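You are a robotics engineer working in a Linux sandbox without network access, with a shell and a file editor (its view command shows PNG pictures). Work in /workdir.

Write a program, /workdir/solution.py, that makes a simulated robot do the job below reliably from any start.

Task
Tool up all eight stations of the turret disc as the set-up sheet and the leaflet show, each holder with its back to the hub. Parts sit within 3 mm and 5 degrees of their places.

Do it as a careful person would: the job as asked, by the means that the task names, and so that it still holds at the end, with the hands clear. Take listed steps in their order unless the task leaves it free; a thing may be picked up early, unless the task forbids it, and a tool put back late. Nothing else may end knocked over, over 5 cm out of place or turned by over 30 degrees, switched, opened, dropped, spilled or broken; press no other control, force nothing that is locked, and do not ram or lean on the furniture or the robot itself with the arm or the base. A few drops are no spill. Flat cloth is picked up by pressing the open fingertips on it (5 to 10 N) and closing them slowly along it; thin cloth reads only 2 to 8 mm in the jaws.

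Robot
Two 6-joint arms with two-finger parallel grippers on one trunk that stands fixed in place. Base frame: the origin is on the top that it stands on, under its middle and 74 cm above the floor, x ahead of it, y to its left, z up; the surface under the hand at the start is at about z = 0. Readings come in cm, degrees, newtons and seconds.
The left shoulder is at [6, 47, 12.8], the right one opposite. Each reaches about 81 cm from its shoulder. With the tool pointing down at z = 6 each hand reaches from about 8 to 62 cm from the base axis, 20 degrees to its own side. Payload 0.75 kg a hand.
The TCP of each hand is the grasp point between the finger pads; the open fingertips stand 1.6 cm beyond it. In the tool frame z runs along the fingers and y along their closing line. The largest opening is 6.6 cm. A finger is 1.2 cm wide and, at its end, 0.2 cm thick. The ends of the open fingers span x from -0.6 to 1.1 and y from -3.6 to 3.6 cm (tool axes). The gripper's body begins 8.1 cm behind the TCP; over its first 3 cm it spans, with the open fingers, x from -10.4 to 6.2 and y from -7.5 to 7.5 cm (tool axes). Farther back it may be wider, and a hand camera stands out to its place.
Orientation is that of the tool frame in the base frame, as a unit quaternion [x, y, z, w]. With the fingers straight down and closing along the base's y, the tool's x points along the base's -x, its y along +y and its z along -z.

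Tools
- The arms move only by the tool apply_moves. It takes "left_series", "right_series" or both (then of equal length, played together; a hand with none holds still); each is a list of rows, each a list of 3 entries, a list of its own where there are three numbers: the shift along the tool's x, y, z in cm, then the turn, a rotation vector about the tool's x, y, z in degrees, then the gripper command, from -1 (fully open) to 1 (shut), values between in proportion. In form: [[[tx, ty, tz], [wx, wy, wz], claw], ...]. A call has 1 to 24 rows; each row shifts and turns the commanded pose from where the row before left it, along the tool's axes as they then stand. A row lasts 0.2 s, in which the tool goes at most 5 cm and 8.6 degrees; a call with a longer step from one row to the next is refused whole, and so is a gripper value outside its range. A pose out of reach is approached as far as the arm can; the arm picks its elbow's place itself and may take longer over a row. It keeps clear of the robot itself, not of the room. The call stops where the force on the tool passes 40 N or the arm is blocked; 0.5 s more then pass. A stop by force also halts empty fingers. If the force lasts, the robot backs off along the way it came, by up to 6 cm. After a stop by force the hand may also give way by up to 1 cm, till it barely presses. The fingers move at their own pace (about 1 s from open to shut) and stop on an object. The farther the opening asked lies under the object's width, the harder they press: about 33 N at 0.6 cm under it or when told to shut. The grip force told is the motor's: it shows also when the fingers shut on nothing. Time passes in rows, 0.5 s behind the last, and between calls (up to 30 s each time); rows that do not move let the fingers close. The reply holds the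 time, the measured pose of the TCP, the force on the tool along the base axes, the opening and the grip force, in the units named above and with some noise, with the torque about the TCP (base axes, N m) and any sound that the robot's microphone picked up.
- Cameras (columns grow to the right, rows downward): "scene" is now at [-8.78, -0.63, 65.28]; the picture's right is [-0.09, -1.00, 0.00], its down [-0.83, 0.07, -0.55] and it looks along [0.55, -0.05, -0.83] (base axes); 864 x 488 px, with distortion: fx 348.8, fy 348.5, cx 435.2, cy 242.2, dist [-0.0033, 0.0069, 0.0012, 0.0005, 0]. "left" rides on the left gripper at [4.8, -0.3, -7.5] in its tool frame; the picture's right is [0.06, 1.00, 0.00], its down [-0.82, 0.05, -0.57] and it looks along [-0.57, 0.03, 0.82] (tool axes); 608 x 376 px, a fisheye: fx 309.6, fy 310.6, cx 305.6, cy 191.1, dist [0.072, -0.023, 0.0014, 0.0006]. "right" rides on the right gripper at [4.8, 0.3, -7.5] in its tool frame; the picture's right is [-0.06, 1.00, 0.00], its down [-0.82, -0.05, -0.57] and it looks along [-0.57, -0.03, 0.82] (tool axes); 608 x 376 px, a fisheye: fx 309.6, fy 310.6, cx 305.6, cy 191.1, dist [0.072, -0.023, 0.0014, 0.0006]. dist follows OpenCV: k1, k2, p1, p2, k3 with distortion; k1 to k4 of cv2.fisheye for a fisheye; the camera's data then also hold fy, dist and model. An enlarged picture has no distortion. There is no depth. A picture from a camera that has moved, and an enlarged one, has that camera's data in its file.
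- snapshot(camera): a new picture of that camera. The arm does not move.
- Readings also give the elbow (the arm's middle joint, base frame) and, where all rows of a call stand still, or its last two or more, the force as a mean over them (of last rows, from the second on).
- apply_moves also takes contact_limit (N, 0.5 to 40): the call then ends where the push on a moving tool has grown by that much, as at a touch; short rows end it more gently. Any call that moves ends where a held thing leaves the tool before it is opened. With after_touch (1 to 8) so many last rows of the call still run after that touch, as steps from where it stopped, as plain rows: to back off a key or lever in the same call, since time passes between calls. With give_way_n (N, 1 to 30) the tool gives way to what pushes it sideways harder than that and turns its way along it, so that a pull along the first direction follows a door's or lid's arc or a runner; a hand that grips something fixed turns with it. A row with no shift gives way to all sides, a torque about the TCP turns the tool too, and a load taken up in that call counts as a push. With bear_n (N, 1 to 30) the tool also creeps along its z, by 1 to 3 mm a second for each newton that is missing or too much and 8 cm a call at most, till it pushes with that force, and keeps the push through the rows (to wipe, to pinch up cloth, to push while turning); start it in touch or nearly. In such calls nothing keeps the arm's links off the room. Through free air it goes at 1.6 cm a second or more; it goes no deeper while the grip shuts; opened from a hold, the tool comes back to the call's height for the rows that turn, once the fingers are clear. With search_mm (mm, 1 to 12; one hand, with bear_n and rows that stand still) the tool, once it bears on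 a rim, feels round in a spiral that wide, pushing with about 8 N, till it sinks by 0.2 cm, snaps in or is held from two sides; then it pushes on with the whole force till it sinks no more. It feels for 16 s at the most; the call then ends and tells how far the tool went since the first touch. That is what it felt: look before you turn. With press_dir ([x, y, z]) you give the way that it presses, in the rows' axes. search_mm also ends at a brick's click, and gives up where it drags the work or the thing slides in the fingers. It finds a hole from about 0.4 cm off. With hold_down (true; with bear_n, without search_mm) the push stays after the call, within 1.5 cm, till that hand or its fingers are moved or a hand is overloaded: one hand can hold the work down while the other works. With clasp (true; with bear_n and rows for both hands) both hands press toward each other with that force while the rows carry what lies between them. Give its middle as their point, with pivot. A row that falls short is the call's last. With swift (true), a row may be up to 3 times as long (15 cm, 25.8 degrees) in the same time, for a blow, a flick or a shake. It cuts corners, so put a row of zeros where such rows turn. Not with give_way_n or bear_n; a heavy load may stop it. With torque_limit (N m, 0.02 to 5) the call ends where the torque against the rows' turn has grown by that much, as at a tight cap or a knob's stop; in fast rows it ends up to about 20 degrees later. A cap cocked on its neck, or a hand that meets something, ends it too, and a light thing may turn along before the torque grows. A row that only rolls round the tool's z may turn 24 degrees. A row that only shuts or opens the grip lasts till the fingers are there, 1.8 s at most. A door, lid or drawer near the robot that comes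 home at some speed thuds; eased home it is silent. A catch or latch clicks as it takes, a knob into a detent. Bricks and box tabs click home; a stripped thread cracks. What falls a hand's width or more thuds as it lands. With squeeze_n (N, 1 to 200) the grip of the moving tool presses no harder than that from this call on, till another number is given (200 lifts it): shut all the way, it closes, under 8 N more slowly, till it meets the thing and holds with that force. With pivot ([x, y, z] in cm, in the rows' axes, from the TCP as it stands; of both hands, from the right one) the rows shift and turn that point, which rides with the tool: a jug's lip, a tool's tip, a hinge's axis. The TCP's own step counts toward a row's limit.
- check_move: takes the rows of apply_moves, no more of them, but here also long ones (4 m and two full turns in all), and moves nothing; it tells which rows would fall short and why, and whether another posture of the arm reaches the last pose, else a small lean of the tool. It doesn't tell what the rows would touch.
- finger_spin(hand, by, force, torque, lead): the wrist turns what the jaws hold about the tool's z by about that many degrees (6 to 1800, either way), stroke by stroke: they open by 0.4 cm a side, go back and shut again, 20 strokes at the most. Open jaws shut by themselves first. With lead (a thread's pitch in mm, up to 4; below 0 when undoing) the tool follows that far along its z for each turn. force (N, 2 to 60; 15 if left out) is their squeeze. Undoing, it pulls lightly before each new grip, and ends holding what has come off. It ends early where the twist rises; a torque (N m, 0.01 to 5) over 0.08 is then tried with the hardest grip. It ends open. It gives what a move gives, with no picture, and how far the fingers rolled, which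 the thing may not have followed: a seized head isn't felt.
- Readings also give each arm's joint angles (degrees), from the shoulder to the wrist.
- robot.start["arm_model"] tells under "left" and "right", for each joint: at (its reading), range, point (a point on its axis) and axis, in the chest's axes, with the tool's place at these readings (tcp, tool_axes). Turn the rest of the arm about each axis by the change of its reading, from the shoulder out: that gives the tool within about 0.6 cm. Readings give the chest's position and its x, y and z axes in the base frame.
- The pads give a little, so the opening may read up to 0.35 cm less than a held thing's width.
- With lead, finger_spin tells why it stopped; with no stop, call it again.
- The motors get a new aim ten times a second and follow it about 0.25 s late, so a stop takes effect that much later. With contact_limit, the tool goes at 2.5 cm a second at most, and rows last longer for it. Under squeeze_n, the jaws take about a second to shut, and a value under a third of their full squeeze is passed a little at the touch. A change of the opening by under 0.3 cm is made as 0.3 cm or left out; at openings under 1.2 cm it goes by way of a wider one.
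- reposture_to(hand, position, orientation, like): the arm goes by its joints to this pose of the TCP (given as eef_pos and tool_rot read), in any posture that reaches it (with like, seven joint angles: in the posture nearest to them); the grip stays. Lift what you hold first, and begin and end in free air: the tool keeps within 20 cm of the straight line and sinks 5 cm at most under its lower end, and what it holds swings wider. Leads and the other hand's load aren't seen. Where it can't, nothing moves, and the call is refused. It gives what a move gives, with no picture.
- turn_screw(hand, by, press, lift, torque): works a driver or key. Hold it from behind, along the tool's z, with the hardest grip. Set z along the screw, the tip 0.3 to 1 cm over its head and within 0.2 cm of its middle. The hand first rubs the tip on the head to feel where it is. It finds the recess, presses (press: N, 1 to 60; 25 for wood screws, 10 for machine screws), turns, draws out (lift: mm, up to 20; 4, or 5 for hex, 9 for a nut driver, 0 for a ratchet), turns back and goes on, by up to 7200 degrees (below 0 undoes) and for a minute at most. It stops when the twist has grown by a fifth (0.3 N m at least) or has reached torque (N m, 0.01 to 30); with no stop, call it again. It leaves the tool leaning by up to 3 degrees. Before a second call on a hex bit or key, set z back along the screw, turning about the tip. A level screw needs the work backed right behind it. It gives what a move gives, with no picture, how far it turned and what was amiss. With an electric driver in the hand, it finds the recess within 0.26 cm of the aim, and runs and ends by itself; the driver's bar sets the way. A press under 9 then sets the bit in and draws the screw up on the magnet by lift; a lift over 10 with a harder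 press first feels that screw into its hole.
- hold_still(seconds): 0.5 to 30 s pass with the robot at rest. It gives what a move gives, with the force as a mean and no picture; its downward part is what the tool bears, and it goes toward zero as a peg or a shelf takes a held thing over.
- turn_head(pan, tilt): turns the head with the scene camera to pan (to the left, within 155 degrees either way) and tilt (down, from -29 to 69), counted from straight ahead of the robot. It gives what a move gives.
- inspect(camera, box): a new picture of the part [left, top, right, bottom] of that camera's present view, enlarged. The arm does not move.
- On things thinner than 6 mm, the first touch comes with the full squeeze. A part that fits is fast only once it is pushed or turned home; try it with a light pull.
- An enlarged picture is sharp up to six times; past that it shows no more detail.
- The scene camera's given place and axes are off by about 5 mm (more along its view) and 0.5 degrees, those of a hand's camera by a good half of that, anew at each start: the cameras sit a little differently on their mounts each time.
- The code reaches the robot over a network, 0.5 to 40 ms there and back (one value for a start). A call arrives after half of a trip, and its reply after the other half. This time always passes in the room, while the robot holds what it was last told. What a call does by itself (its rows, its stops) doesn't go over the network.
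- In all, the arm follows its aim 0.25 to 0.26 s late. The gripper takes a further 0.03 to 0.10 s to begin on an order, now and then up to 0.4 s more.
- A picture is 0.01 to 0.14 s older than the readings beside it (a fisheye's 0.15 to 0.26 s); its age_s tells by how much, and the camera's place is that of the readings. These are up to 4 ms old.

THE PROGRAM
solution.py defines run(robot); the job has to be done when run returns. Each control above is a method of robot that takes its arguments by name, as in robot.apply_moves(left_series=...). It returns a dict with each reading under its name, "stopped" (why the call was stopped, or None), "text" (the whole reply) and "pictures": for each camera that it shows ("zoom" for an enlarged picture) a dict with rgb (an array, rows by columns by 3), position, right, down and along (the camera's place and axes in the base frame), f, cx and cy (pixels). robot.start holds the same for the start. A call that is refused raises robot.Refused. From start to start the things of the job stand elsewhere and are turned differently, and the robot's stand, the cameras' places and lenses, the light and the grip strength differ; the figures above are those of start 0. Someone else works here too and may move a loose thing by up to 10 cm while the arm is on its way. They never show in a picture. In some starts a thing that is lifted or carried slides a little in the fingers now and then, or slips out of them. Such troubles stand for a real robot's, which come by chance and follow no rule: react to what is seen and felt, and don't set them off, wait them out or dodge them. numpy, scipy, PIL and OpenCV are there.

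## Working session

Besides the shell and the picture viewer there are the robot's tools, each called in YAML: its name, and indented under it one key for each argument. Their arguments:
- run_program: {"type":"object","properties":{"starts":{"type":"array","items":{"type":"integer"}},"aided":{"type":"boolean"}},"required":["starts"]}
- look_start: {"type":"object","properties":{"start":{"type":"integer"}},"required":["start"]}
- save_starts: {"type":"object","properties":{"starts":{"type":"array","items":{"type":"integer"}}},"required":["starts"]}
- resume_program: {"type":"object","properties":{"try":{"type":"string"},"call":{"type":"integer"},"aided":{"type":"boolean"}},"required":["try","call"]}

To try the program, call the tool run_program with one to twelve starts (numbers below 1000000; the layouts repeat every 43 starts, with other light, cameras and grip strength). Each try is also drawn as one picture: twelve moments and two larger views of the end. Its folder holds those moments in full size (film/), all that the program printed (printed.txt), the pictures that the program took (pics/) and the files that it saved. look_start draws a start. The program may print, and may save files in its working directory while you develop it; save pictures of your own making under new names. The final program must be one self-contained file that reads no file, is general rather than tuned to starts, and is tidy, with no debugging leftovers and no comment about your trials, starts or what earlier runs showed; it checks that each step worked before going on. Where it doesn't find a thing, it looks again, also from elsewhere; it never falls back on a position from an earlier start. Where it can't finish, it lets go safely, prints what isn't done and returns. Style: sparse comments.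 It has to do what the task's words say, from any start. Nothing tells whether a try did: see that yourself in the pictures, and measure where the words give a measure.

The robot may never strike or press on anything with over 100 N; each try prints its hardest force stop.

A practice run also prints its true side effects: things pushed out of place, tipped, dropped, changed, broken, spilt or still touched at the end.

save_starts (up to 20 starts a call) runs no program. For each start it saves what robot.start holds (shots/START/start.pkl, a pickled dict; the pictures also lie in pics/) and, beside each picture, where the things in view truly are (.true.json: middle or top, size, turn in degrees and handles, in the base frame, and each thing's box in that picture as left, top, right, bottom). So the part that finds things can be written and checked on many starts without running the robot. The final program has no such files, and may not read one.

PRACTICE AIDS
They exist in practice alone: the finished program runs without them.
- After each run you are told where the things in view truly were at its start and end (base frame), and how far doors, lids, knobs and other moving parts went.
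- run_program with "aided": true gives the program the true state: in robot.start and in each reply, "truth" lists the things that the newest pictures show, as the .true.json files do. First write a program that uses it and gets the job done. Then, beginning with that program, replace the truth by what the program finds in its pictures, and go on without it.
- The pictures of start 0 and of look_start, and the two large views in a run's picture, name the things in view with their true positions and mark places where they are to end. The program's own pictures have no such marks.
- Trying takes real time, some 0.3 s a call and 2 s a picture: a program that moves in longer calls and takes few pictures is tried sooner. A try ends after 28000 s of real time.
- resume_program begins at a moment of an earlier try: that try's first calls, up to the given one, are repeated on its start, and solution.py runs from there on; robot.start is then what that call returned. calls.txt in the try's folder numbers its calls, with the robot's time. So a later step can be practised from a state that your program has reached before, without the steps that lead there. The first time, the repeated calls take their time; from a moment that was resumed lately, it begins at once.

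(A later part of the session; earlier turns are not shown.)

View /workdir/tmp/end408.png

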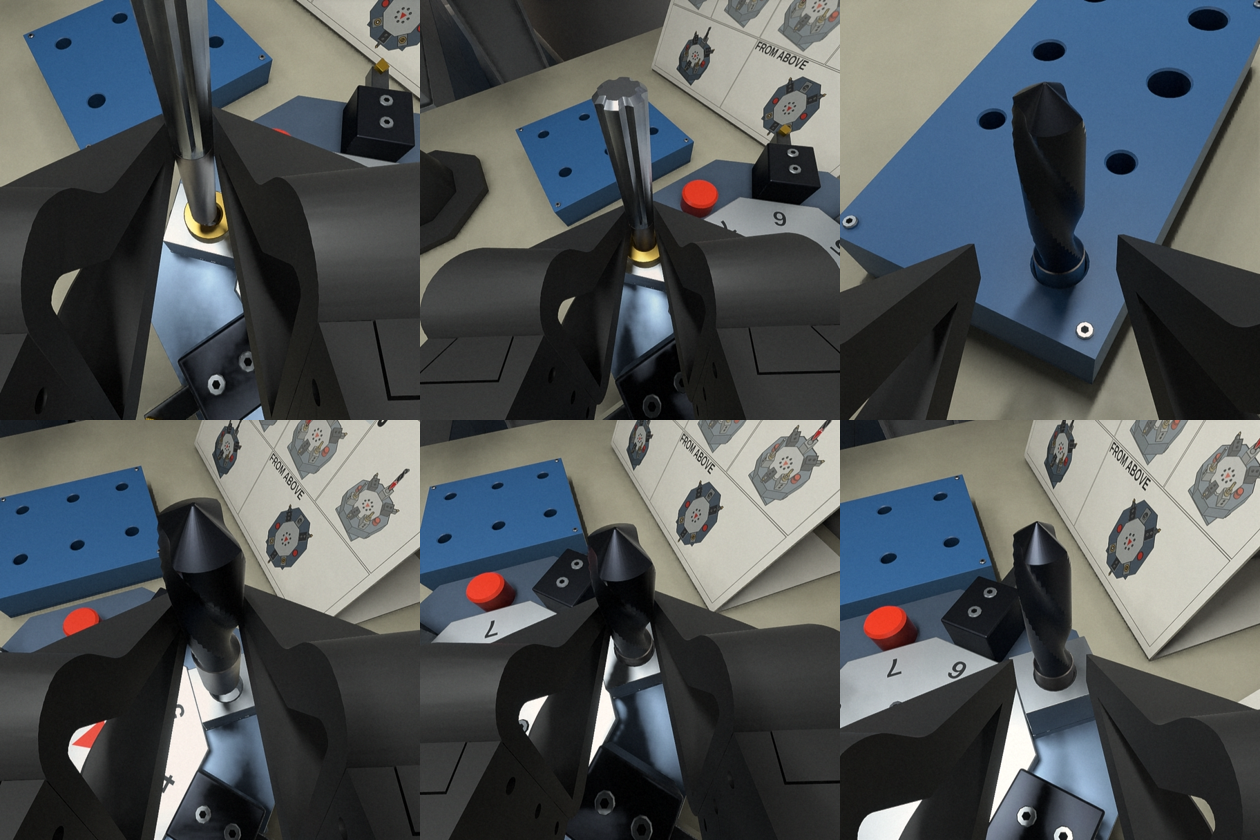

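run_program:
  starts: [430,431,432,433,434,435,436,437,438,439,440,441]

```text
start 430: the program ran to its end; ended at 954 s after 785 calls; force stops 0; side effects: none; picture: runs/045_start430/film.png
truly, at the start (base frame, cm): black turning holder middle [7.6, 22.1, 1.8], turned -159.0 degrees; black turning holder middle [30.0, 18.0, 3.6], turned -90.0 degrees; black turning holder middle [45.4, 26.8, 1.3], turned -84.0 degrees; silver boring holder middle [8.1, 33.1, 3.3], turned -87.0 degrees; silver boring holder middle [30.0, 29.1, 3.9], turned -90.0 degrees; silver boring holder middle [37.0, 29.1, 3.9], turned -90.0 degrees; red station stopper middle [28.9, -56.4, 2.4], turned 138.0 degrees; red station stopper middle [39.8, -35.0, 2.4], turned 64.0 degrees; brass sleeve middle [4.5, -19.8, 1.9], turned -5.0 degrees; brass sleeve middle [14.0, -26.9, 1.9], turned 56.0 degrees; gold spot drill middle [25.5, -39.0, 4.3], turned -90.0 degrees; long reamer middle [32.5, -39.0, 6.2], turned -90.0 degrees; thick black drill middle [32.5, -45.0, 5.7], turned -90.0 degrees; leaflet middle [61.4, 25.2, 13.3], turned -93.0 degrees; set-up sheet middle [57.6, -27.5, 13.3], turned -96.0 degrees
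truly, at the end (base frame, cm): black turning holder middle [40.1, -13.0, 7.0], turned -45.0 degrees; black turning holder middle [40.1, 3.1, 7.0], turned 45.0 degrees; black turning holder middle [20.6, -5.0, 7.0], turned -180.0 degrees; silver boring holder middle [25.1, 2.0, 7.3], turned 134.0 degrees; silver boring holder middle [41.8, -5.0, 7.3], turned 0.0 degrees; silver boring holder middle [25.1, -11.9, 7.3], turned -135.0 degrees; red station stopper middle [32.0, 4.4, 6.4], turned -8.0 degrees; red station stopper middle [32.0, -14.4, 6.4], turned 48.0 degrees; brass sleeve middle [25.2, 1.9, 9.9], turned -92.0 degrees; brass sleeve middle [25.2, -11.8, 9.9], turned 145.0 degrees; gold spot drill middle [25.2, -11.8, 11.5], turned 148.0 degrees; long reamer middle [25.2, 1.9, 13.4], turned 179.0 degrees; thick black drill middle [41.7, -5.0, 12.9], turned 150.0 degrees; set-up sheet middle [57.6, -27.5, 13.3], turned -96.0 degrees
All eight stations are tooled up.

start 431: the program ran to its end; ended at 982 s after 810 calls; force stops 0; side effects: none; picture: runs/045_start431/film.png
truly, at the start (base frame, cm): black turning holder middle [19.0, 33.5, 1.8], turned -25.0 degrees; black turning holder middle [35.0, 23.0, 3.6], turned -90.0 degrees; black turning holder middle [51.1, 38.1, 1.8], turned 158.0 degrees; silver boring holder middle [28.0, 34.1, 3.9], turned -90.0 degrees; silver boring holder middle [35.0, 34.1, 3.9], turned -90.0 degrees; silver boring holder middle [42.0, 34.1, 3.9], turned -90.0 degrees; red station stopper middle [23.0, -18.0, 2.4], turned 113.0 degrees; red station stopper middle [39.0, -17.3, 2.4], turned -29.0 degrees; brass sleeve middle [47.1, -30.5, 1.9], turned 132.0 degrees; brass sleeve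 middle [30.5, -15.0, 1.9], turned -41.0 degrees; gold spot drill middle [30.5, -34.0, 4.3], turned -90.0 degrees; long reamer middle [37.5, -34.0, 6.2], turned -90.0 degrees; thick black drill middle [37.5, -40.0, 5.7], turned -90.0 degrees; set-up sheet middle [61.4, -24.3, 13.3], turned -92.0 degrees; leaflet middle [66.3, 26.1, 13.3], turned -89.0 degrees
truly, at the end (base frame, cm): black turning holder middle [25.6, 0.0, 7.0], turned -180.0 degrees; black turning holder middle [45.1, 8.1, 7.0], turned 45.0 degrees; black turning holder middle [45.1, -8.1, 7.0], turned -45.0 degrees; silver boring holder middle [30.0, -6.9, 7.3], turned -136.0 degrees; silver boring holder middle [46.8, 0.0, 7.3], turned -1.0 degrees; silver boring holder middle [30.1, 6.9, 7.3], turned 136.0 degrees; red station stopper middle [37.0, 9.4, 6.4], turned 99.0 degrees; red station stopper middle [37.0, -9.4, 6.4], turned -14.0 degrees; brass sleeve middle [30.1, -6.8, 9.9], turned -61.0 degrees; brass sleeve middle [30.2, 6.9, 9.9], turned -86.0 degrees; gold spot drill middle [30.1, -6.9, 11.5], turned -29.0 degrees; long reamer middle [30.2, 6.9, 13.4], turned -120.0 degrees; thick black drill middle [46.7, 0.0, 12.9], turned -31.0 degrees
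Setback: the red stopper is not where it was.
All eight stations are tooled up.

start 432: the program ran to its end; ended at 940 s after 749 calls; force stops 0; side effects: none; picture: runs/045_start432/film.png
truly, at the start (base frame, cm): black turning holder middle [6.1, 11.0, 1.8], turned -122.0 degrees; black turning holder middle [30.0, 28.0, 3.6], turned -90.0 degrees; black turning holder middle [30.1, 53.5, 1.3], turned 142.0 degrees; silver boring holder middle [4.1, 19.1, 3.3], turned 32.0 degrees; silver boring holder middle [30.0, 39.1, 3.9], turned -90.0 degrees; silver boring holder middle [37.0, 39.1, 3.9], turned -90.0 degrees; red station stopper middle [19.6, -14.0, 1.5], turned 83.0 degrees; red station stopper middle [40.2, -10.1, 2.4], turned 55.0 degrees; brass sleeve middle [14.5, 1.1, 1.9], turned -122.0 degrees; brass sleeve middle [43.9, -26.4, 1.9], turned -174.0 degrees; gold spot drill middle [25.5, -29.0, 4.3], turned -90.0 degrees; long reamer middle [32.5, -29.0, 6.2], turned -90.0 degrees; thick black drill middle [32.5, -35.0, 5.7], turned -90.0 degrees; set-up sheet middle [58.3, -16.8, 13.3], turned -90.0 degrees; masking tape middle [63.0, -51.0, 1.3], turned -90.0 degrees
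truly, at the end (base frame, cm): black turning holder middle [40.1, -3.1, 7.0], turned -45.0 degrees; black turning holder middle [40.1, 13.0, 7.0], turned 45.0 degrees; black turning holder middle [20.6, 5.0, 7.0], turned -180.0 degrees; silver boring holder middle [25.1, 12.0, 7.3], turned 134.0 degrees; silver boring holder middle [25.1, -1.9, 7.3], turned -135.0 degrees; silver boring holder middle [41.8, 5.0, 7.3], turned 0.0 degrees; red station stopper middle [32.0, 14.4, 6.4], turned -34.0 degrees; red station stopper middle [32.0, -4.4, 6.4], turned 40.0 degrees; brass sleeve middle [25.2, 11.8, 9.9], turned -91.0 degrees; brass sleeve middle [25.2, -1.8, 9.9], turned 50.0 degrees; gold spot drill middle [25.2, -1.8, 11.5], turned -6.0 degrees; long reamer middle [25.2, 11.8, 13.4], turned 31.0 degrees; thick black drill middle [41.7, 5.0, 12.9], turned -16.0 degrees; leaflet middle [55.1, 38.5, 13.3], turned -87.0 degrees
All eight stations are tooled up.

start 433: the program ran to its end; ended at 1092 s after 882 calls; force stops 0; side effects: none; picture: runs/045_start433/film.png
truly, at the start (base frame, cm): black turning holder middle [11.5, 14.3, 1.8], turned 152.0 degrees; black turning holder middle [35.0, 18.0, 3.6], turned -90.0 degrees; black turning holder middle [38.0, 42.6, 1.3], turned 67.0 degrees; silver boring holder middle [28.0, 29.1, 3.9], turned -90.0 degrees; silver boring holder middle [35.0, 29.1, 3.9], turned -90.0 degrees; silver boring holder middle [42.0, 29.1, 3.9], turned -90.0 degrees; red station stopper middle [49.3, -32.9, 2.4], turned 135.0 degrees; red station stopper middle [35.6, -51.4, 2.4], turned 83.0 degrees; brass sleeve middle [17.1, -37.2, 1.9], turned 60.0 degrees; brass sleeve middle [16.0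, -15.7, 1.9], turned 69.0 degrees; gold spot drill middle [30.5, -39.0, 4.3], turned -90.0 degrees; long reamer middle [37.5, -39.0, 6.2], turned -90.0 degrees; thick black drill middle [37.5, -45.0, 5.7], turned -90.0 degrees; leaflet middle [59.8, 19.1, 13.3], turned -86.0 degrees; set-up sheet middle [65.6, -26.8, 13.3], turned -95.0 degrees
truly, at the end (base frame, cm): black turning holder middle [45.0, -13.1, 7.0], turned -46.0 degrees; black turning holder middle [45.0, 3.0, 7.0], turned 45.0 degrees; black turning holder middle [25.6, -5.0, 7.0], turned -180.0 degrees; silver boring holder middle [30.1, 1.9, 7.3], turned 135.0 degrees; silver boring holder middle [46.8, -5.0, 7.3], turned 1.0 degrees; silver boring holder middle [30.1, -12.0, 7.3], turned -135.0 degrees; red station stopper middle [37.0, 4.4, 6.4], turned 116.0 degrees; red station stopper middle [37.0, -14.4, 6.4], turned 78.0 degrees; brass sleeve middle [30.2, -11.9, 9.9], turned 135.0 degrees; brass sleeve middle [30.2, 1.9, 9.9], turned 57.0 degrees; gold spot drill middle [30.2, -11.8, 11.5], turned 75.0 degrees; long reamer middle [30.2, 1.9, 13.4], turned 30.0 degrees; thick black drill middle [46.7, -5.0, 12.9], turned -149.0 degrees
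All eight stations are tooled up.

start 434: the program ran to its end; ended at 1019 s after 864 calls; force stops 0; side effects: none; picture: runs/045_start434/film.png
truly, at the start (base frame, cm): black turning holder middle [15.3, 31.6, 1.3], turned 53.0 degrees; black turning holder middle [30.0, 23.0, 3.6], turned -90.0 degrees; black turning holder middle [37.0, 23.0, 3.6], turned -90.0 degrees; silver boring holder middle [29.2, 42.9, 3.3], turned 87.0 degrees; silver boring holder middle [30.0, 34.1, 3.9], turned -90.0 degrees; silver boring holder middle [37.0, 34.1, 3.9], turned -90.0 degrees; red station stopper middle [17.8, -22.9, 2.4], turned 81.0 degrees; red station stopper middle [44.0, -33.8, 2.4], turned -51.0 degrees; brass sleeve middle [17.7, -13.7, 1.9], turned -14.0 degrees; brass sleeve middle [33.0, -17.6, 1.9], turned -26.0 degrees; gold spot drill middle [25.5, -34.0, 4.3], turned -90.0 degrees; long reamer middle [32.5, -34.0, 6.2], turned -90.0 degrees; thick black drill middle [32.5, -40.0, 5.7], turned -90.0 degrees; leaflet middle [58.4, 22.7, 13.3], turned -84.0 degrees; set-up sheet middle [60.2, -25.1, 13.3], turned -96.0 degrees
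truly, at the end (base frame, cm): black turning holder middle [40.1, -8.1, 7.0], turned -45.0 degrees; black turning holder middle [40.0, 8.1, 7.0], turned 44.0 degrees; black turning holder middle [20.6, 0.0, 7.0], turned 180.0 degrees; silver boring holder middle [25.1, -6.9, 7.3], turned -135.0 degrees; silver boring holder middle [41.8, 0.0, 7.3], turned -1.0 degrees; silver boring holder middle [25.1, 6.9, 7.3], turned 135.0 degrees; red station stopper middle [32.0, -9.4, 6.4], turned -107.0 degrees; red station stopper middle [32.0, 9.4, 6.4], turned -141.0 degrees; brass sleeve middle [25.2, -6.8, 9.9], turned -142.0 degrees; brass sleeve middle [25.2, 6.9, 9.9], turned 141.0 degrees; gold spot drill middle [25.2, -6.8, 11.5], turned 45.0 degrees; long reamer middle [25.2, 6.8, 13.4], turned 165.0 degrees; thick black drill middle [41.6, -0.1, 12.9], turned 149.0 degrees
Setback: the red stopper is not where it was.
All eight stations are tooled up.

start 435: the program ran to its end; ended at 1004 s after 788 calls; force stops 0; side effects: none; picture: runs/045_start435/film.png
truly, at the start (base frame, cm): black turning holder middle [31.8, 52.1, 1.8], turned 126.0 degrees; black turning holder middle [35.0, 23.0, 3.6], turned -90.0 degrees; black turning holder middle [49.1, 30.6, 1.8], turned -86.0 degrees; silver boring holder middle [6.2, 26.4, 3.3], turned 58.0 degrees; silver boring holder middle [35.0, 34.1, 3.9], turned -90.0 degrees; silver boring holder middle [42.0, 34.1, 3.9], turned -90.0 degrees; red station stopper middle [16.8, -17.4, 2.4], turned -125.0 degrees; red station stopper middle [24.0, -14.6, 2.4], turned -2.0 degrees; brass sleeve middle [50.6, 15.1, 1.9], turned 174.0 degrees; brass sleeve middle [21.6, -27.4,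 1.9], turned -67.0 degrees; gold spot drill middle [30.5, -34.0, 4.3], turned -90.0 degrees; long reamer middle [37.5, -34.0, 6.2], turned -90.0 degrees; thick black drill middle [37.5, -40.0, 5.7], turned -90.0 degrees; set-up sheet middle [60.9, -23.8, 13.3], turned -89.0 degrees; leaflet middle [67.0, 23.4, 13.3], turned -92.0 degrees
truly, at the end (base frame, cm): black turning holder middle [45.1, 8.1, 7.0], turned 44.0 degrees; black turning holder middle [25.6, 0.0, 7.0], turned -180.0 degrees; black turning holder middle [45.0, -8.1, 7.0], turned -45.0 degrees; silver boring holder middle [30.1, -6.9, 7.3], turned -135.0 degrees; silver boring holder middle [46.8, 0.0, 7.3], turned 0.0 degrees; silver boring holder middle [30.0, 6.9, 7.3], turned 135.0 degrees; red station stopper middle [37.0, -9.4, 6.4], turned 70.0 degrees; red station stopper middle [37.0, 9.4, 6.4], turned 59.0 degrees; brass sleeve middle [30.1, 6.8, 9.9], turned -156.0 degrees; brass sleeve middle [30.2, -6.9, 9.9], turned 132.0 degrees; gold spot drill middle [30.2, -6.9, 11.5], turned 105.0 degrees; long reamer middle [30.1, 6.8, 13.4], turned 29.0 degrees; thick black drill middle [46.8, 0.0, 12.9], turned 180.0 degrees
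Setback: the left arm stopped: stopped in row 7 (left hand): the held thing left the tool; the commanded pose is now the measured one.
All eight stations are tooled up.

start 436: the program ran to its end; ended at 1295 s after 986 calls; force stops 0; side effects: none; picture: runs/045_start436/film.png
truly, at the start (base frame, cm): black turning holder middle [20.3, 30.2, 1.8], turned 39.0 degrees; black turning holder middle [35.0, 13.0, 3.6], turned -90.0 degrees; black turning holder middle [52.6, 9.8, 3.8], turned 163.0 degrees; silver boring holder middle [15.8, 25.6, 3.3], turned 158.0 degrees; silver boring holder middle [35.0, 24.1, 3.9], turned -90.0 degrees; silver boring holder middle [49.9, 22.4, 3.3], turned 170.0 degrees; red station stopper middle [25.3, -46.5, 2.4], turned -43.0 degrees; red station stopper middle [49.4, -22.3, 2.4], turned 102.0 degrees; brass sleeve middle [20.1, -19.9, 1.9], turned -85.0 degrees; brass sleeve middle [48.7, -37.4, 1.9], turned 54.0 degrees; gold spot drill middle [30.5, -44.0, 4.3], turned -90.0 degrees; long reamer middle [37.5, -44.0, 6.2], turned -90.0 degrees; thick black drill middle [37.5, -50.0, 5.7], turned -90.0 degrees; set-up sheet middle [65.6, -32.0, 13.3], turned -87.0 degrees
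truly, at the end (base frame, cm): black turning holder middle [25.6, -10.0, 7.0], turned 180.0 degrees; black turning holder middle [45.0, -18.0, 7.0], turned -45.0 degrees; black turning holder middle [45.1, -1.9, 7.0], turned 45.0 degrees; silver boring holder middle [46.8, -10.0, 7.3], turned 0.0 degrees; silver boring holder middle [30.1, -17.0, 7.3], turned -135.0 degrees; silver boring holder middle [30.1, -3.1, 7.3], turned 135.0 degrees; red station stopper middle [37.0, -19.4, 6.4], turned 62.0 degrees; red station stopper middle [37.0, -0.6, 6.4], turned 57.0 degrees; brass sleeve middle [30.2, -3.2, 9.9], turned 129.0 degrees; brass sleeve middle [30.1, -16.9, 9.9], turned 141.0 degrees; gold spot drill middle [30.1, -16.8, 11.5], turned -15.0 degrees; long reamer middle [30.2, -3.2, 13.4], turned -75.0 degrees; thick black drill middle [46.7, -10.0, 12.9], turned 164.0 degrees
All eight stations are tooled up.

start 437: the program ran to its end; ended at 992 s after 786 calls; force stops 0; side effects: none; picture: runs/045_start437/film.png
truly, at the start (base frame, cm): black turning holder middle [15.5, 2.3, 1.8], turned -139.0 degrees; black turning holder middle [35.0, 23.0, 3.6], turned -90.0 degrees; black turning holder middle [44.8, 25.1, 3.7], turned -157.0 degrees; silver boring holder middle [10.1, 10.8, 3.3], turned 128.0 degrees; silver boring holder middle [35.0, 34.1, 3.9], turned -90.0 degrees; silver boring holder middle [51.1, 38.0, 3.3], turned -98.0 degrees; red station stopper middle [40.6, -44.6, 2.4], turned -153.0 degrees; red station stopper middle [51.3, -31.1, 2.4], turned 135.0 degrees; brass sleeve middle [13.1, -31.5, 1.9], turned 61.0 degrees; brass sleeve middle [41.9, -27.6, 1.9], turned -113.0 degrees; gold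 spot drill middle [30.5, -34.0, 4.3], turned -90.0 degrees; long reamer middle [37.5, -34.0, 6.2], turned -90.0 degrees; thick black drill middle [37.5, -40.0, 5.7], turned -90.0 degrees; leaflet middle [65.6, 23.5, 13.3], turned -92.0 degrees
truly, at the end (base frame, cm): black turning holder middle [45.0, -8.1, 7.0], turned -45.0 degrees; black turning holder middle [45.1, 8.0, 7.0], turned 45.0 degrees; black turning holder middle [25.6, 0.0, 7.0], turned 180.0 degrees; silver boring holder middle [30.0, -6.9, 7.3], turned -135.0 degrees; silver boring holder middle [30.1, 6.9, 7.3], turned 135.0 degrees; silver boring holder middle [46.8, 0.0, 7.3], turned -1.0 degrees; red station stopper middle [37.0, 9.4, 6.4], turned 162.0 degrees; red station stopper middle [37.0, -9.4, 6.4], turned 134.0 degrees; brass sleeve middle [30.1, -6.8, 9.9], turned -52.0 degrees; brass sleeve middle [30.2, 6.9, 9.9], turned 126.0 degrees; gold spot drill middle [30.1, -6.8, 11.5], turned -29.0 degrees; long reamer middle [30.2, 6.9, 13.4], turned -106.0 degrees; thick black drill middle [46.7, 0.0, 12.9], turned -136.0 degrees
Setback: the silver holder is not where it was.
All eight stations are tooled up.

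start 438: the program ran to its end; ended at 1170 s after 901 calls; force stops 0; side effects: none; picture: runs/045_start438/film.png
truly, at the start (base frame, cm): black turning holder middle [8.9, 31.4, 1.8], turned -129.0 degrees; black turning holder middle [35.0, 13.0, 3.6], turned -90.0 degrees; black turning holder middle [50.5, 27.7, 1.3], turned 65.0 degrees; silver boring holder middle [28.0, 24.1, 3.9], turned -90.0 degrees; silver boring holder middle [35.0, 24.1, 3.9], turned -90.0 degrees; silver boring holder middle [51.2, 11.5, 3.3], turned -38.0 degrees; red station stopper middle [50.6, -25.5, 2.4], turned 126.0 degrees; red station stopper middle [48.4, -44.1, 2.4], turned -104.0 degrees; brass sleeve middle [51.8, -19.0, 1.9], turned 130.0 degrees; brass sleeve middle [37.8, -54.6, 1.9], turned -180.0 degrees; gold spot drill middle [30.5, -44.0, 4.3], turned -90.0 degrees; long reamer middle [37.5, -44.0, 6.2], turned -90.0 degrees; thick black drill middle [37.5, -50.0, 5.7], turned -90.0 degrees; leaflet middle [66.2, 12.4, 13.3], turned -88.0 degrees; set-up sheet middle [66.6, -35.9, 13.3], turned -92.0 degrees
truly, at the end (base frame, cm): black turning holder middle [45.0, -2.0, 7.0], turned 45.0 degrees; black turning holder middle [45.1, -18.1, 7.0], turned -45.0 degrees; black turning holder middle [25.6, -10.0, 7.0], turned 180.0 degrees; silver boring holder middle [46.8, -10.0, 7.3], turned 0.0 degrees; silver boring holder middle [30.1, -3.0, 7.3], turned 135.0 degrees; silver boring holder middle [30.1, -17.0, 7.3], turned -135.0 degrees; red station stopper middle [37.0, -19.4, 6.4], turned 96.0 degrees; red station stopper middle [37.0, -0.6, 6.4], turned -148.0 degrees; brass sleeve middle [30.1, -16.9, 9.9], turned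 176.0 degrees; brass sleeve middle [30.2, -3.1, 9.9], turned 135.0 degrees; gold spot drill middle [30.1, -16.9, 11.5], turned 135.0 degrees; long reamer middle [30.1, -3.1, 13.4], turned 45.0 degrees; thick black drill middle [46.7, -10.0, 12.9], turned -164.0 degrees
All eight stations are tooled up.

start 439: the program ran to its end; ended at 1223 s after 948 calls; force stops 0; side effects: none; picture: runs/045_start439/film.png
truly, at the start (base frame, cm): black turning holder middle [14.8, 21.0, 1.8], turned -56.0 degrees; black turning holder middle [30.0, 28.0, 3.6], turned -90.0 degrees; black turning holder middle [45.9, 34.8, 1.8], turned 61.0 degrees; silver boring holder middle [7.8, 26.4, 3.3], turned 112.0 degrees; silver boring holder middle [30.0, 39.1, 3.9], turned -90.0 degrees; silver boring holder middle [44.6, 19.7, 3.3], turned 176.0 degrees; red station stopper middle [41.9, -9.6, 2.4], turned 73.0 degrees; red station stopper middle [5.7, -30.4, 2.4], turned -168.0 degrees; brass sleeve middle [20.4, -15.3, 1.9], turned 29.0 degrees; brass sleeve middle [41.0, -30.1, 1.9], turned -96.0 degrees; gold spot drill middle [25.5, -29.0, 4.3], turned -90.0 degrees; long reamer middle [32.5, -29.0, 6.2], turned -90.0 degrees; thick black drill middle [32.5, -35.0, 5.7], turned -90.0 degrees; set-up sheet middle [58.4, -21.7, 13.3], turned -89.0 degrees; leaflet middle [61.7, 33.3, 13.3], turned -91.0 degrees
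truly, at the end (base frame, cm): black turning holder middle [40.1, -3.1, 7.0], turned -45.0 degrees; black turning holder middle [40.0, 13.0, 7.0], turned 45.0 degrees; black turning holder middle [20.6, 5.0, 7.0], turned -180.0 degrees; silver boring holder middle [25.1, 11.9, 7.3], turned 135.0 degrees; silver boring holder middle [25.1, -1.9, 7.3], turned -136.0 degrees; silver boring holder middle [41.8, 5.0, 7.3], turned 0.0 degrees; red station stopper middle [32.0, -4.4, 6.4], turned -123.0 degrees; red station stopper middle [32.0, 14.4, 6.4], turned 73.0 degrees; brass sleeve middle [25.2, -1.8, 9.9], turned 14.0 degrees; brass sleeve middle [25.2, 11.8, 9.9], turned 101.0 degrees; gold spot drill middle [25.2, -1.8, 11.5], turned -60.0 degrees; long reamer middle [25.1, 11.8, 13.4], turned 46.0 degrees; thick black drill middle [41.7, 4.9, 12.9], turned 15.0 degrees; leaflet middle [61.8, 33.4, 13.3], turned -91.0 degrees
Setback: the silver holder is not where it was.
All eight stations are tooled up.

start 440: the program ran to its end; ended at 977 s after 791 calls; force stops 0; side effects: none; picture: runs/045_start440/film.png
truly, at the start (base frame, cm): black turning holder middle [19.4, 28.8, 1.8], turned -140.0 degrees; black turning holder middle [35.0, 23.0, 3.6], turned -90.0 degrees; black turning holder middle [51.7, 29.0, 1.8], turned 104.0 degrees; silver boring holder middle [17.8, 36.4, 2.2], turned 48.0 degrees; silver boring holder middle [35.0, 34.1, 3.9], turned -90.0 degrees; silver boring holder middle [50.7, 13.9, 3.3], turned 68.0 degrees; red station stopper middle [21.0, -15.2, 2.4], turned 61.0 degrees; red station stopper middle [19.6, -9.2, 2.4], turned -154.0 degrees; brass sleeve middle [18.3, 6.5, 1.9],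 turned 100.0 degrees; brass sleeve middle [23.2, -37.5, 1.9], turned -78.0 degrees; gold spot drill middle [30.5, -34.0, 4.3], turned -90.0 degrees; long reamer middle [37.5, -34.0, 6.2], turned -90.0 degrees; thick black drill middle [37.5, -40.0, 5.7], turned -90.0 degrees; set-up sheet middle [64.4, -22.9, 13.3], turned -91.0 degrees
truly, at the end (base frame, cm): black turning holder middle [25.6, 0.0, 7.0], turned -180.0 degrees; black turning holder middle [45.0, 8.1, 7.0], turned 45.0 degrees; black turning holder middle [45.0, -8.1, 7.0], turned -45.0 degrees; silver boring holder middle [30.1, -6.9, 7.3], turned -135.0 degrees; silver boring holder middle [46.8, 0.0, 7.3], turned -1.0 degrees; silver boring holder middle [30.1, 7.0, 7.3], turned 135.0 degrees; red station stopper middle [37.0, -9.4, 6.4], turned 3.0 degrees; red station stopper middle [37.0, 9.4, 6.4], turned -153.0 degrees; brass sleeve middle [30.2, 6.9, 9.9], turned -141.0 degrees; brass sleeve middle [30.2, -6.8, 9.9], turned -61.0 degrees; gold spot drill middle [30.2, -6.8, 11.5], turned 151.0 degrees; long reamer middle [30.2, 6.9, 13.4], turned -33.0 degrees; thick black drill middle [46.7, 0.0, 12.9], turned 15.0 degrees
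All eight stations are tooled up.

start 441: the program ran to its end; ended at 1328 s after 1007 calls; force stops 0; side effects: none; picture: runs/045_start441/film.png
truly, at the start (base frame, cm): black turning holder middle [20.1, 21.2, 1.8], turned 170.0 degrees; black turning holder middle [35.0, 13.0, 3.6], turned -90.0 degrees; black turning holder middle [42.0, 13.0, 3.6], turned -90.0 degrees; silver boring holder middle [15.4, 31.7, 3.3], turned 13.0 degrees; silver boring holder middle [35.0, 24.1, 3.9], turned -90.0 degrees; silver boring holder middle [49.5, 9.0, 3.3], turned 39.0 degrees; red station stopper middle [30.5, 4.9, 2.4], turned -135.0 degrees; red station stopper middle [21.9, -13.0, 2.4], turned 12.0 degrees; brass sleeve middle [25.6, -47.8, 1.9], turned 33.0 degrees; brass sleeve middle [40.7, -57.6, 1.9], turned -72.0 degrees; gold spot drill middle [30.5, -44.0, 4.3], turned -90.0 degrees; long reamer middle [37.5, -44.0, 6.2], turned -90.0 degrees; thick black drill middle [37.5, -50.0, 5.7], turned -90.0 degrees; leaflet middle [65.0, 7.6, 13.3], turned -89.0 degrees; set-up sheet middle [65.3, -37.4, 13.3], turned -89.0 degrees
truly, at the end (base frame, cm): black turning holder middle [45.0, -2.0, 7.0], turned 45.0 degrees; black turning holder middle [45.1, -18.1, 7.0], turned -45.0 degrees; black turning holder middle [25.6, -10.0, 7.0], turned 179.0 degrees; silver boring holder middle [30.1, -3.1, 7.3], turned 135.0 degrees; silver boring holder middle [30.1, -16.9, 7.3], turned -135.0 degrees; silver boring holder middle [46.8, -10.0, 7.3], turned 1.0 degrees; red station stopper middle [37.0, -0.6, 6.4], turned -120.0 degrees; red station stopper middle [37.0, -19.4, 6.4], turned 177.0 degrees; brass sleeve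 middle [30.2, -16.8, 9.9], turned -180.0 degrees; brass sleeve middle [30.1, -3.2, 9.9], turned -178.0 degrees; gold spot drill middle [30.1, -16.8, 11.5], turned -16.0 degrees; long reamer middle [30.1, -3.2, 13.4], turned -22.0 degrees; thick black drill middle [46.7, -10.0, 12.9], turned -151.0 degrees
Setback: the red stopper is not where it was.
All eight stations are tooled up.
```

```bash
cd /workdir; md5sum solution.py tmp/final_044.py runs/044_start401/solution.py runs/045_start441/solution.py; cat runs/04[45]_start*/printed.txt | sed 's/in row [0-9]* //; s/the \(left\|right\) arm/an arm/; s/(\(left\|right\) hand)//; s/the [a-z]* [a-z]* \(is not\|had to\)/a part \1/' | cut -c1-70 | sort | uniq -c
```

```text
3187958fae9f270f4a7eb6144f9308b8  solution.py
3187958fae9f270f4a7eb6144f9308b8  tmp/final_044.py
3187958fae9f270f4a7eb6144f9308b8  runs/044_start401/solution.py
3187958fae9f270f4a7eb6144f9308b8  runs/045_start441/solution.py
     24 All eight stations are tooled up.
      3 Setback: a part had to be laid down.
      7 Setback: a part is not where it was.
      6 Setback: an arm stopped: stopped : the held thing left the tool; the c
```

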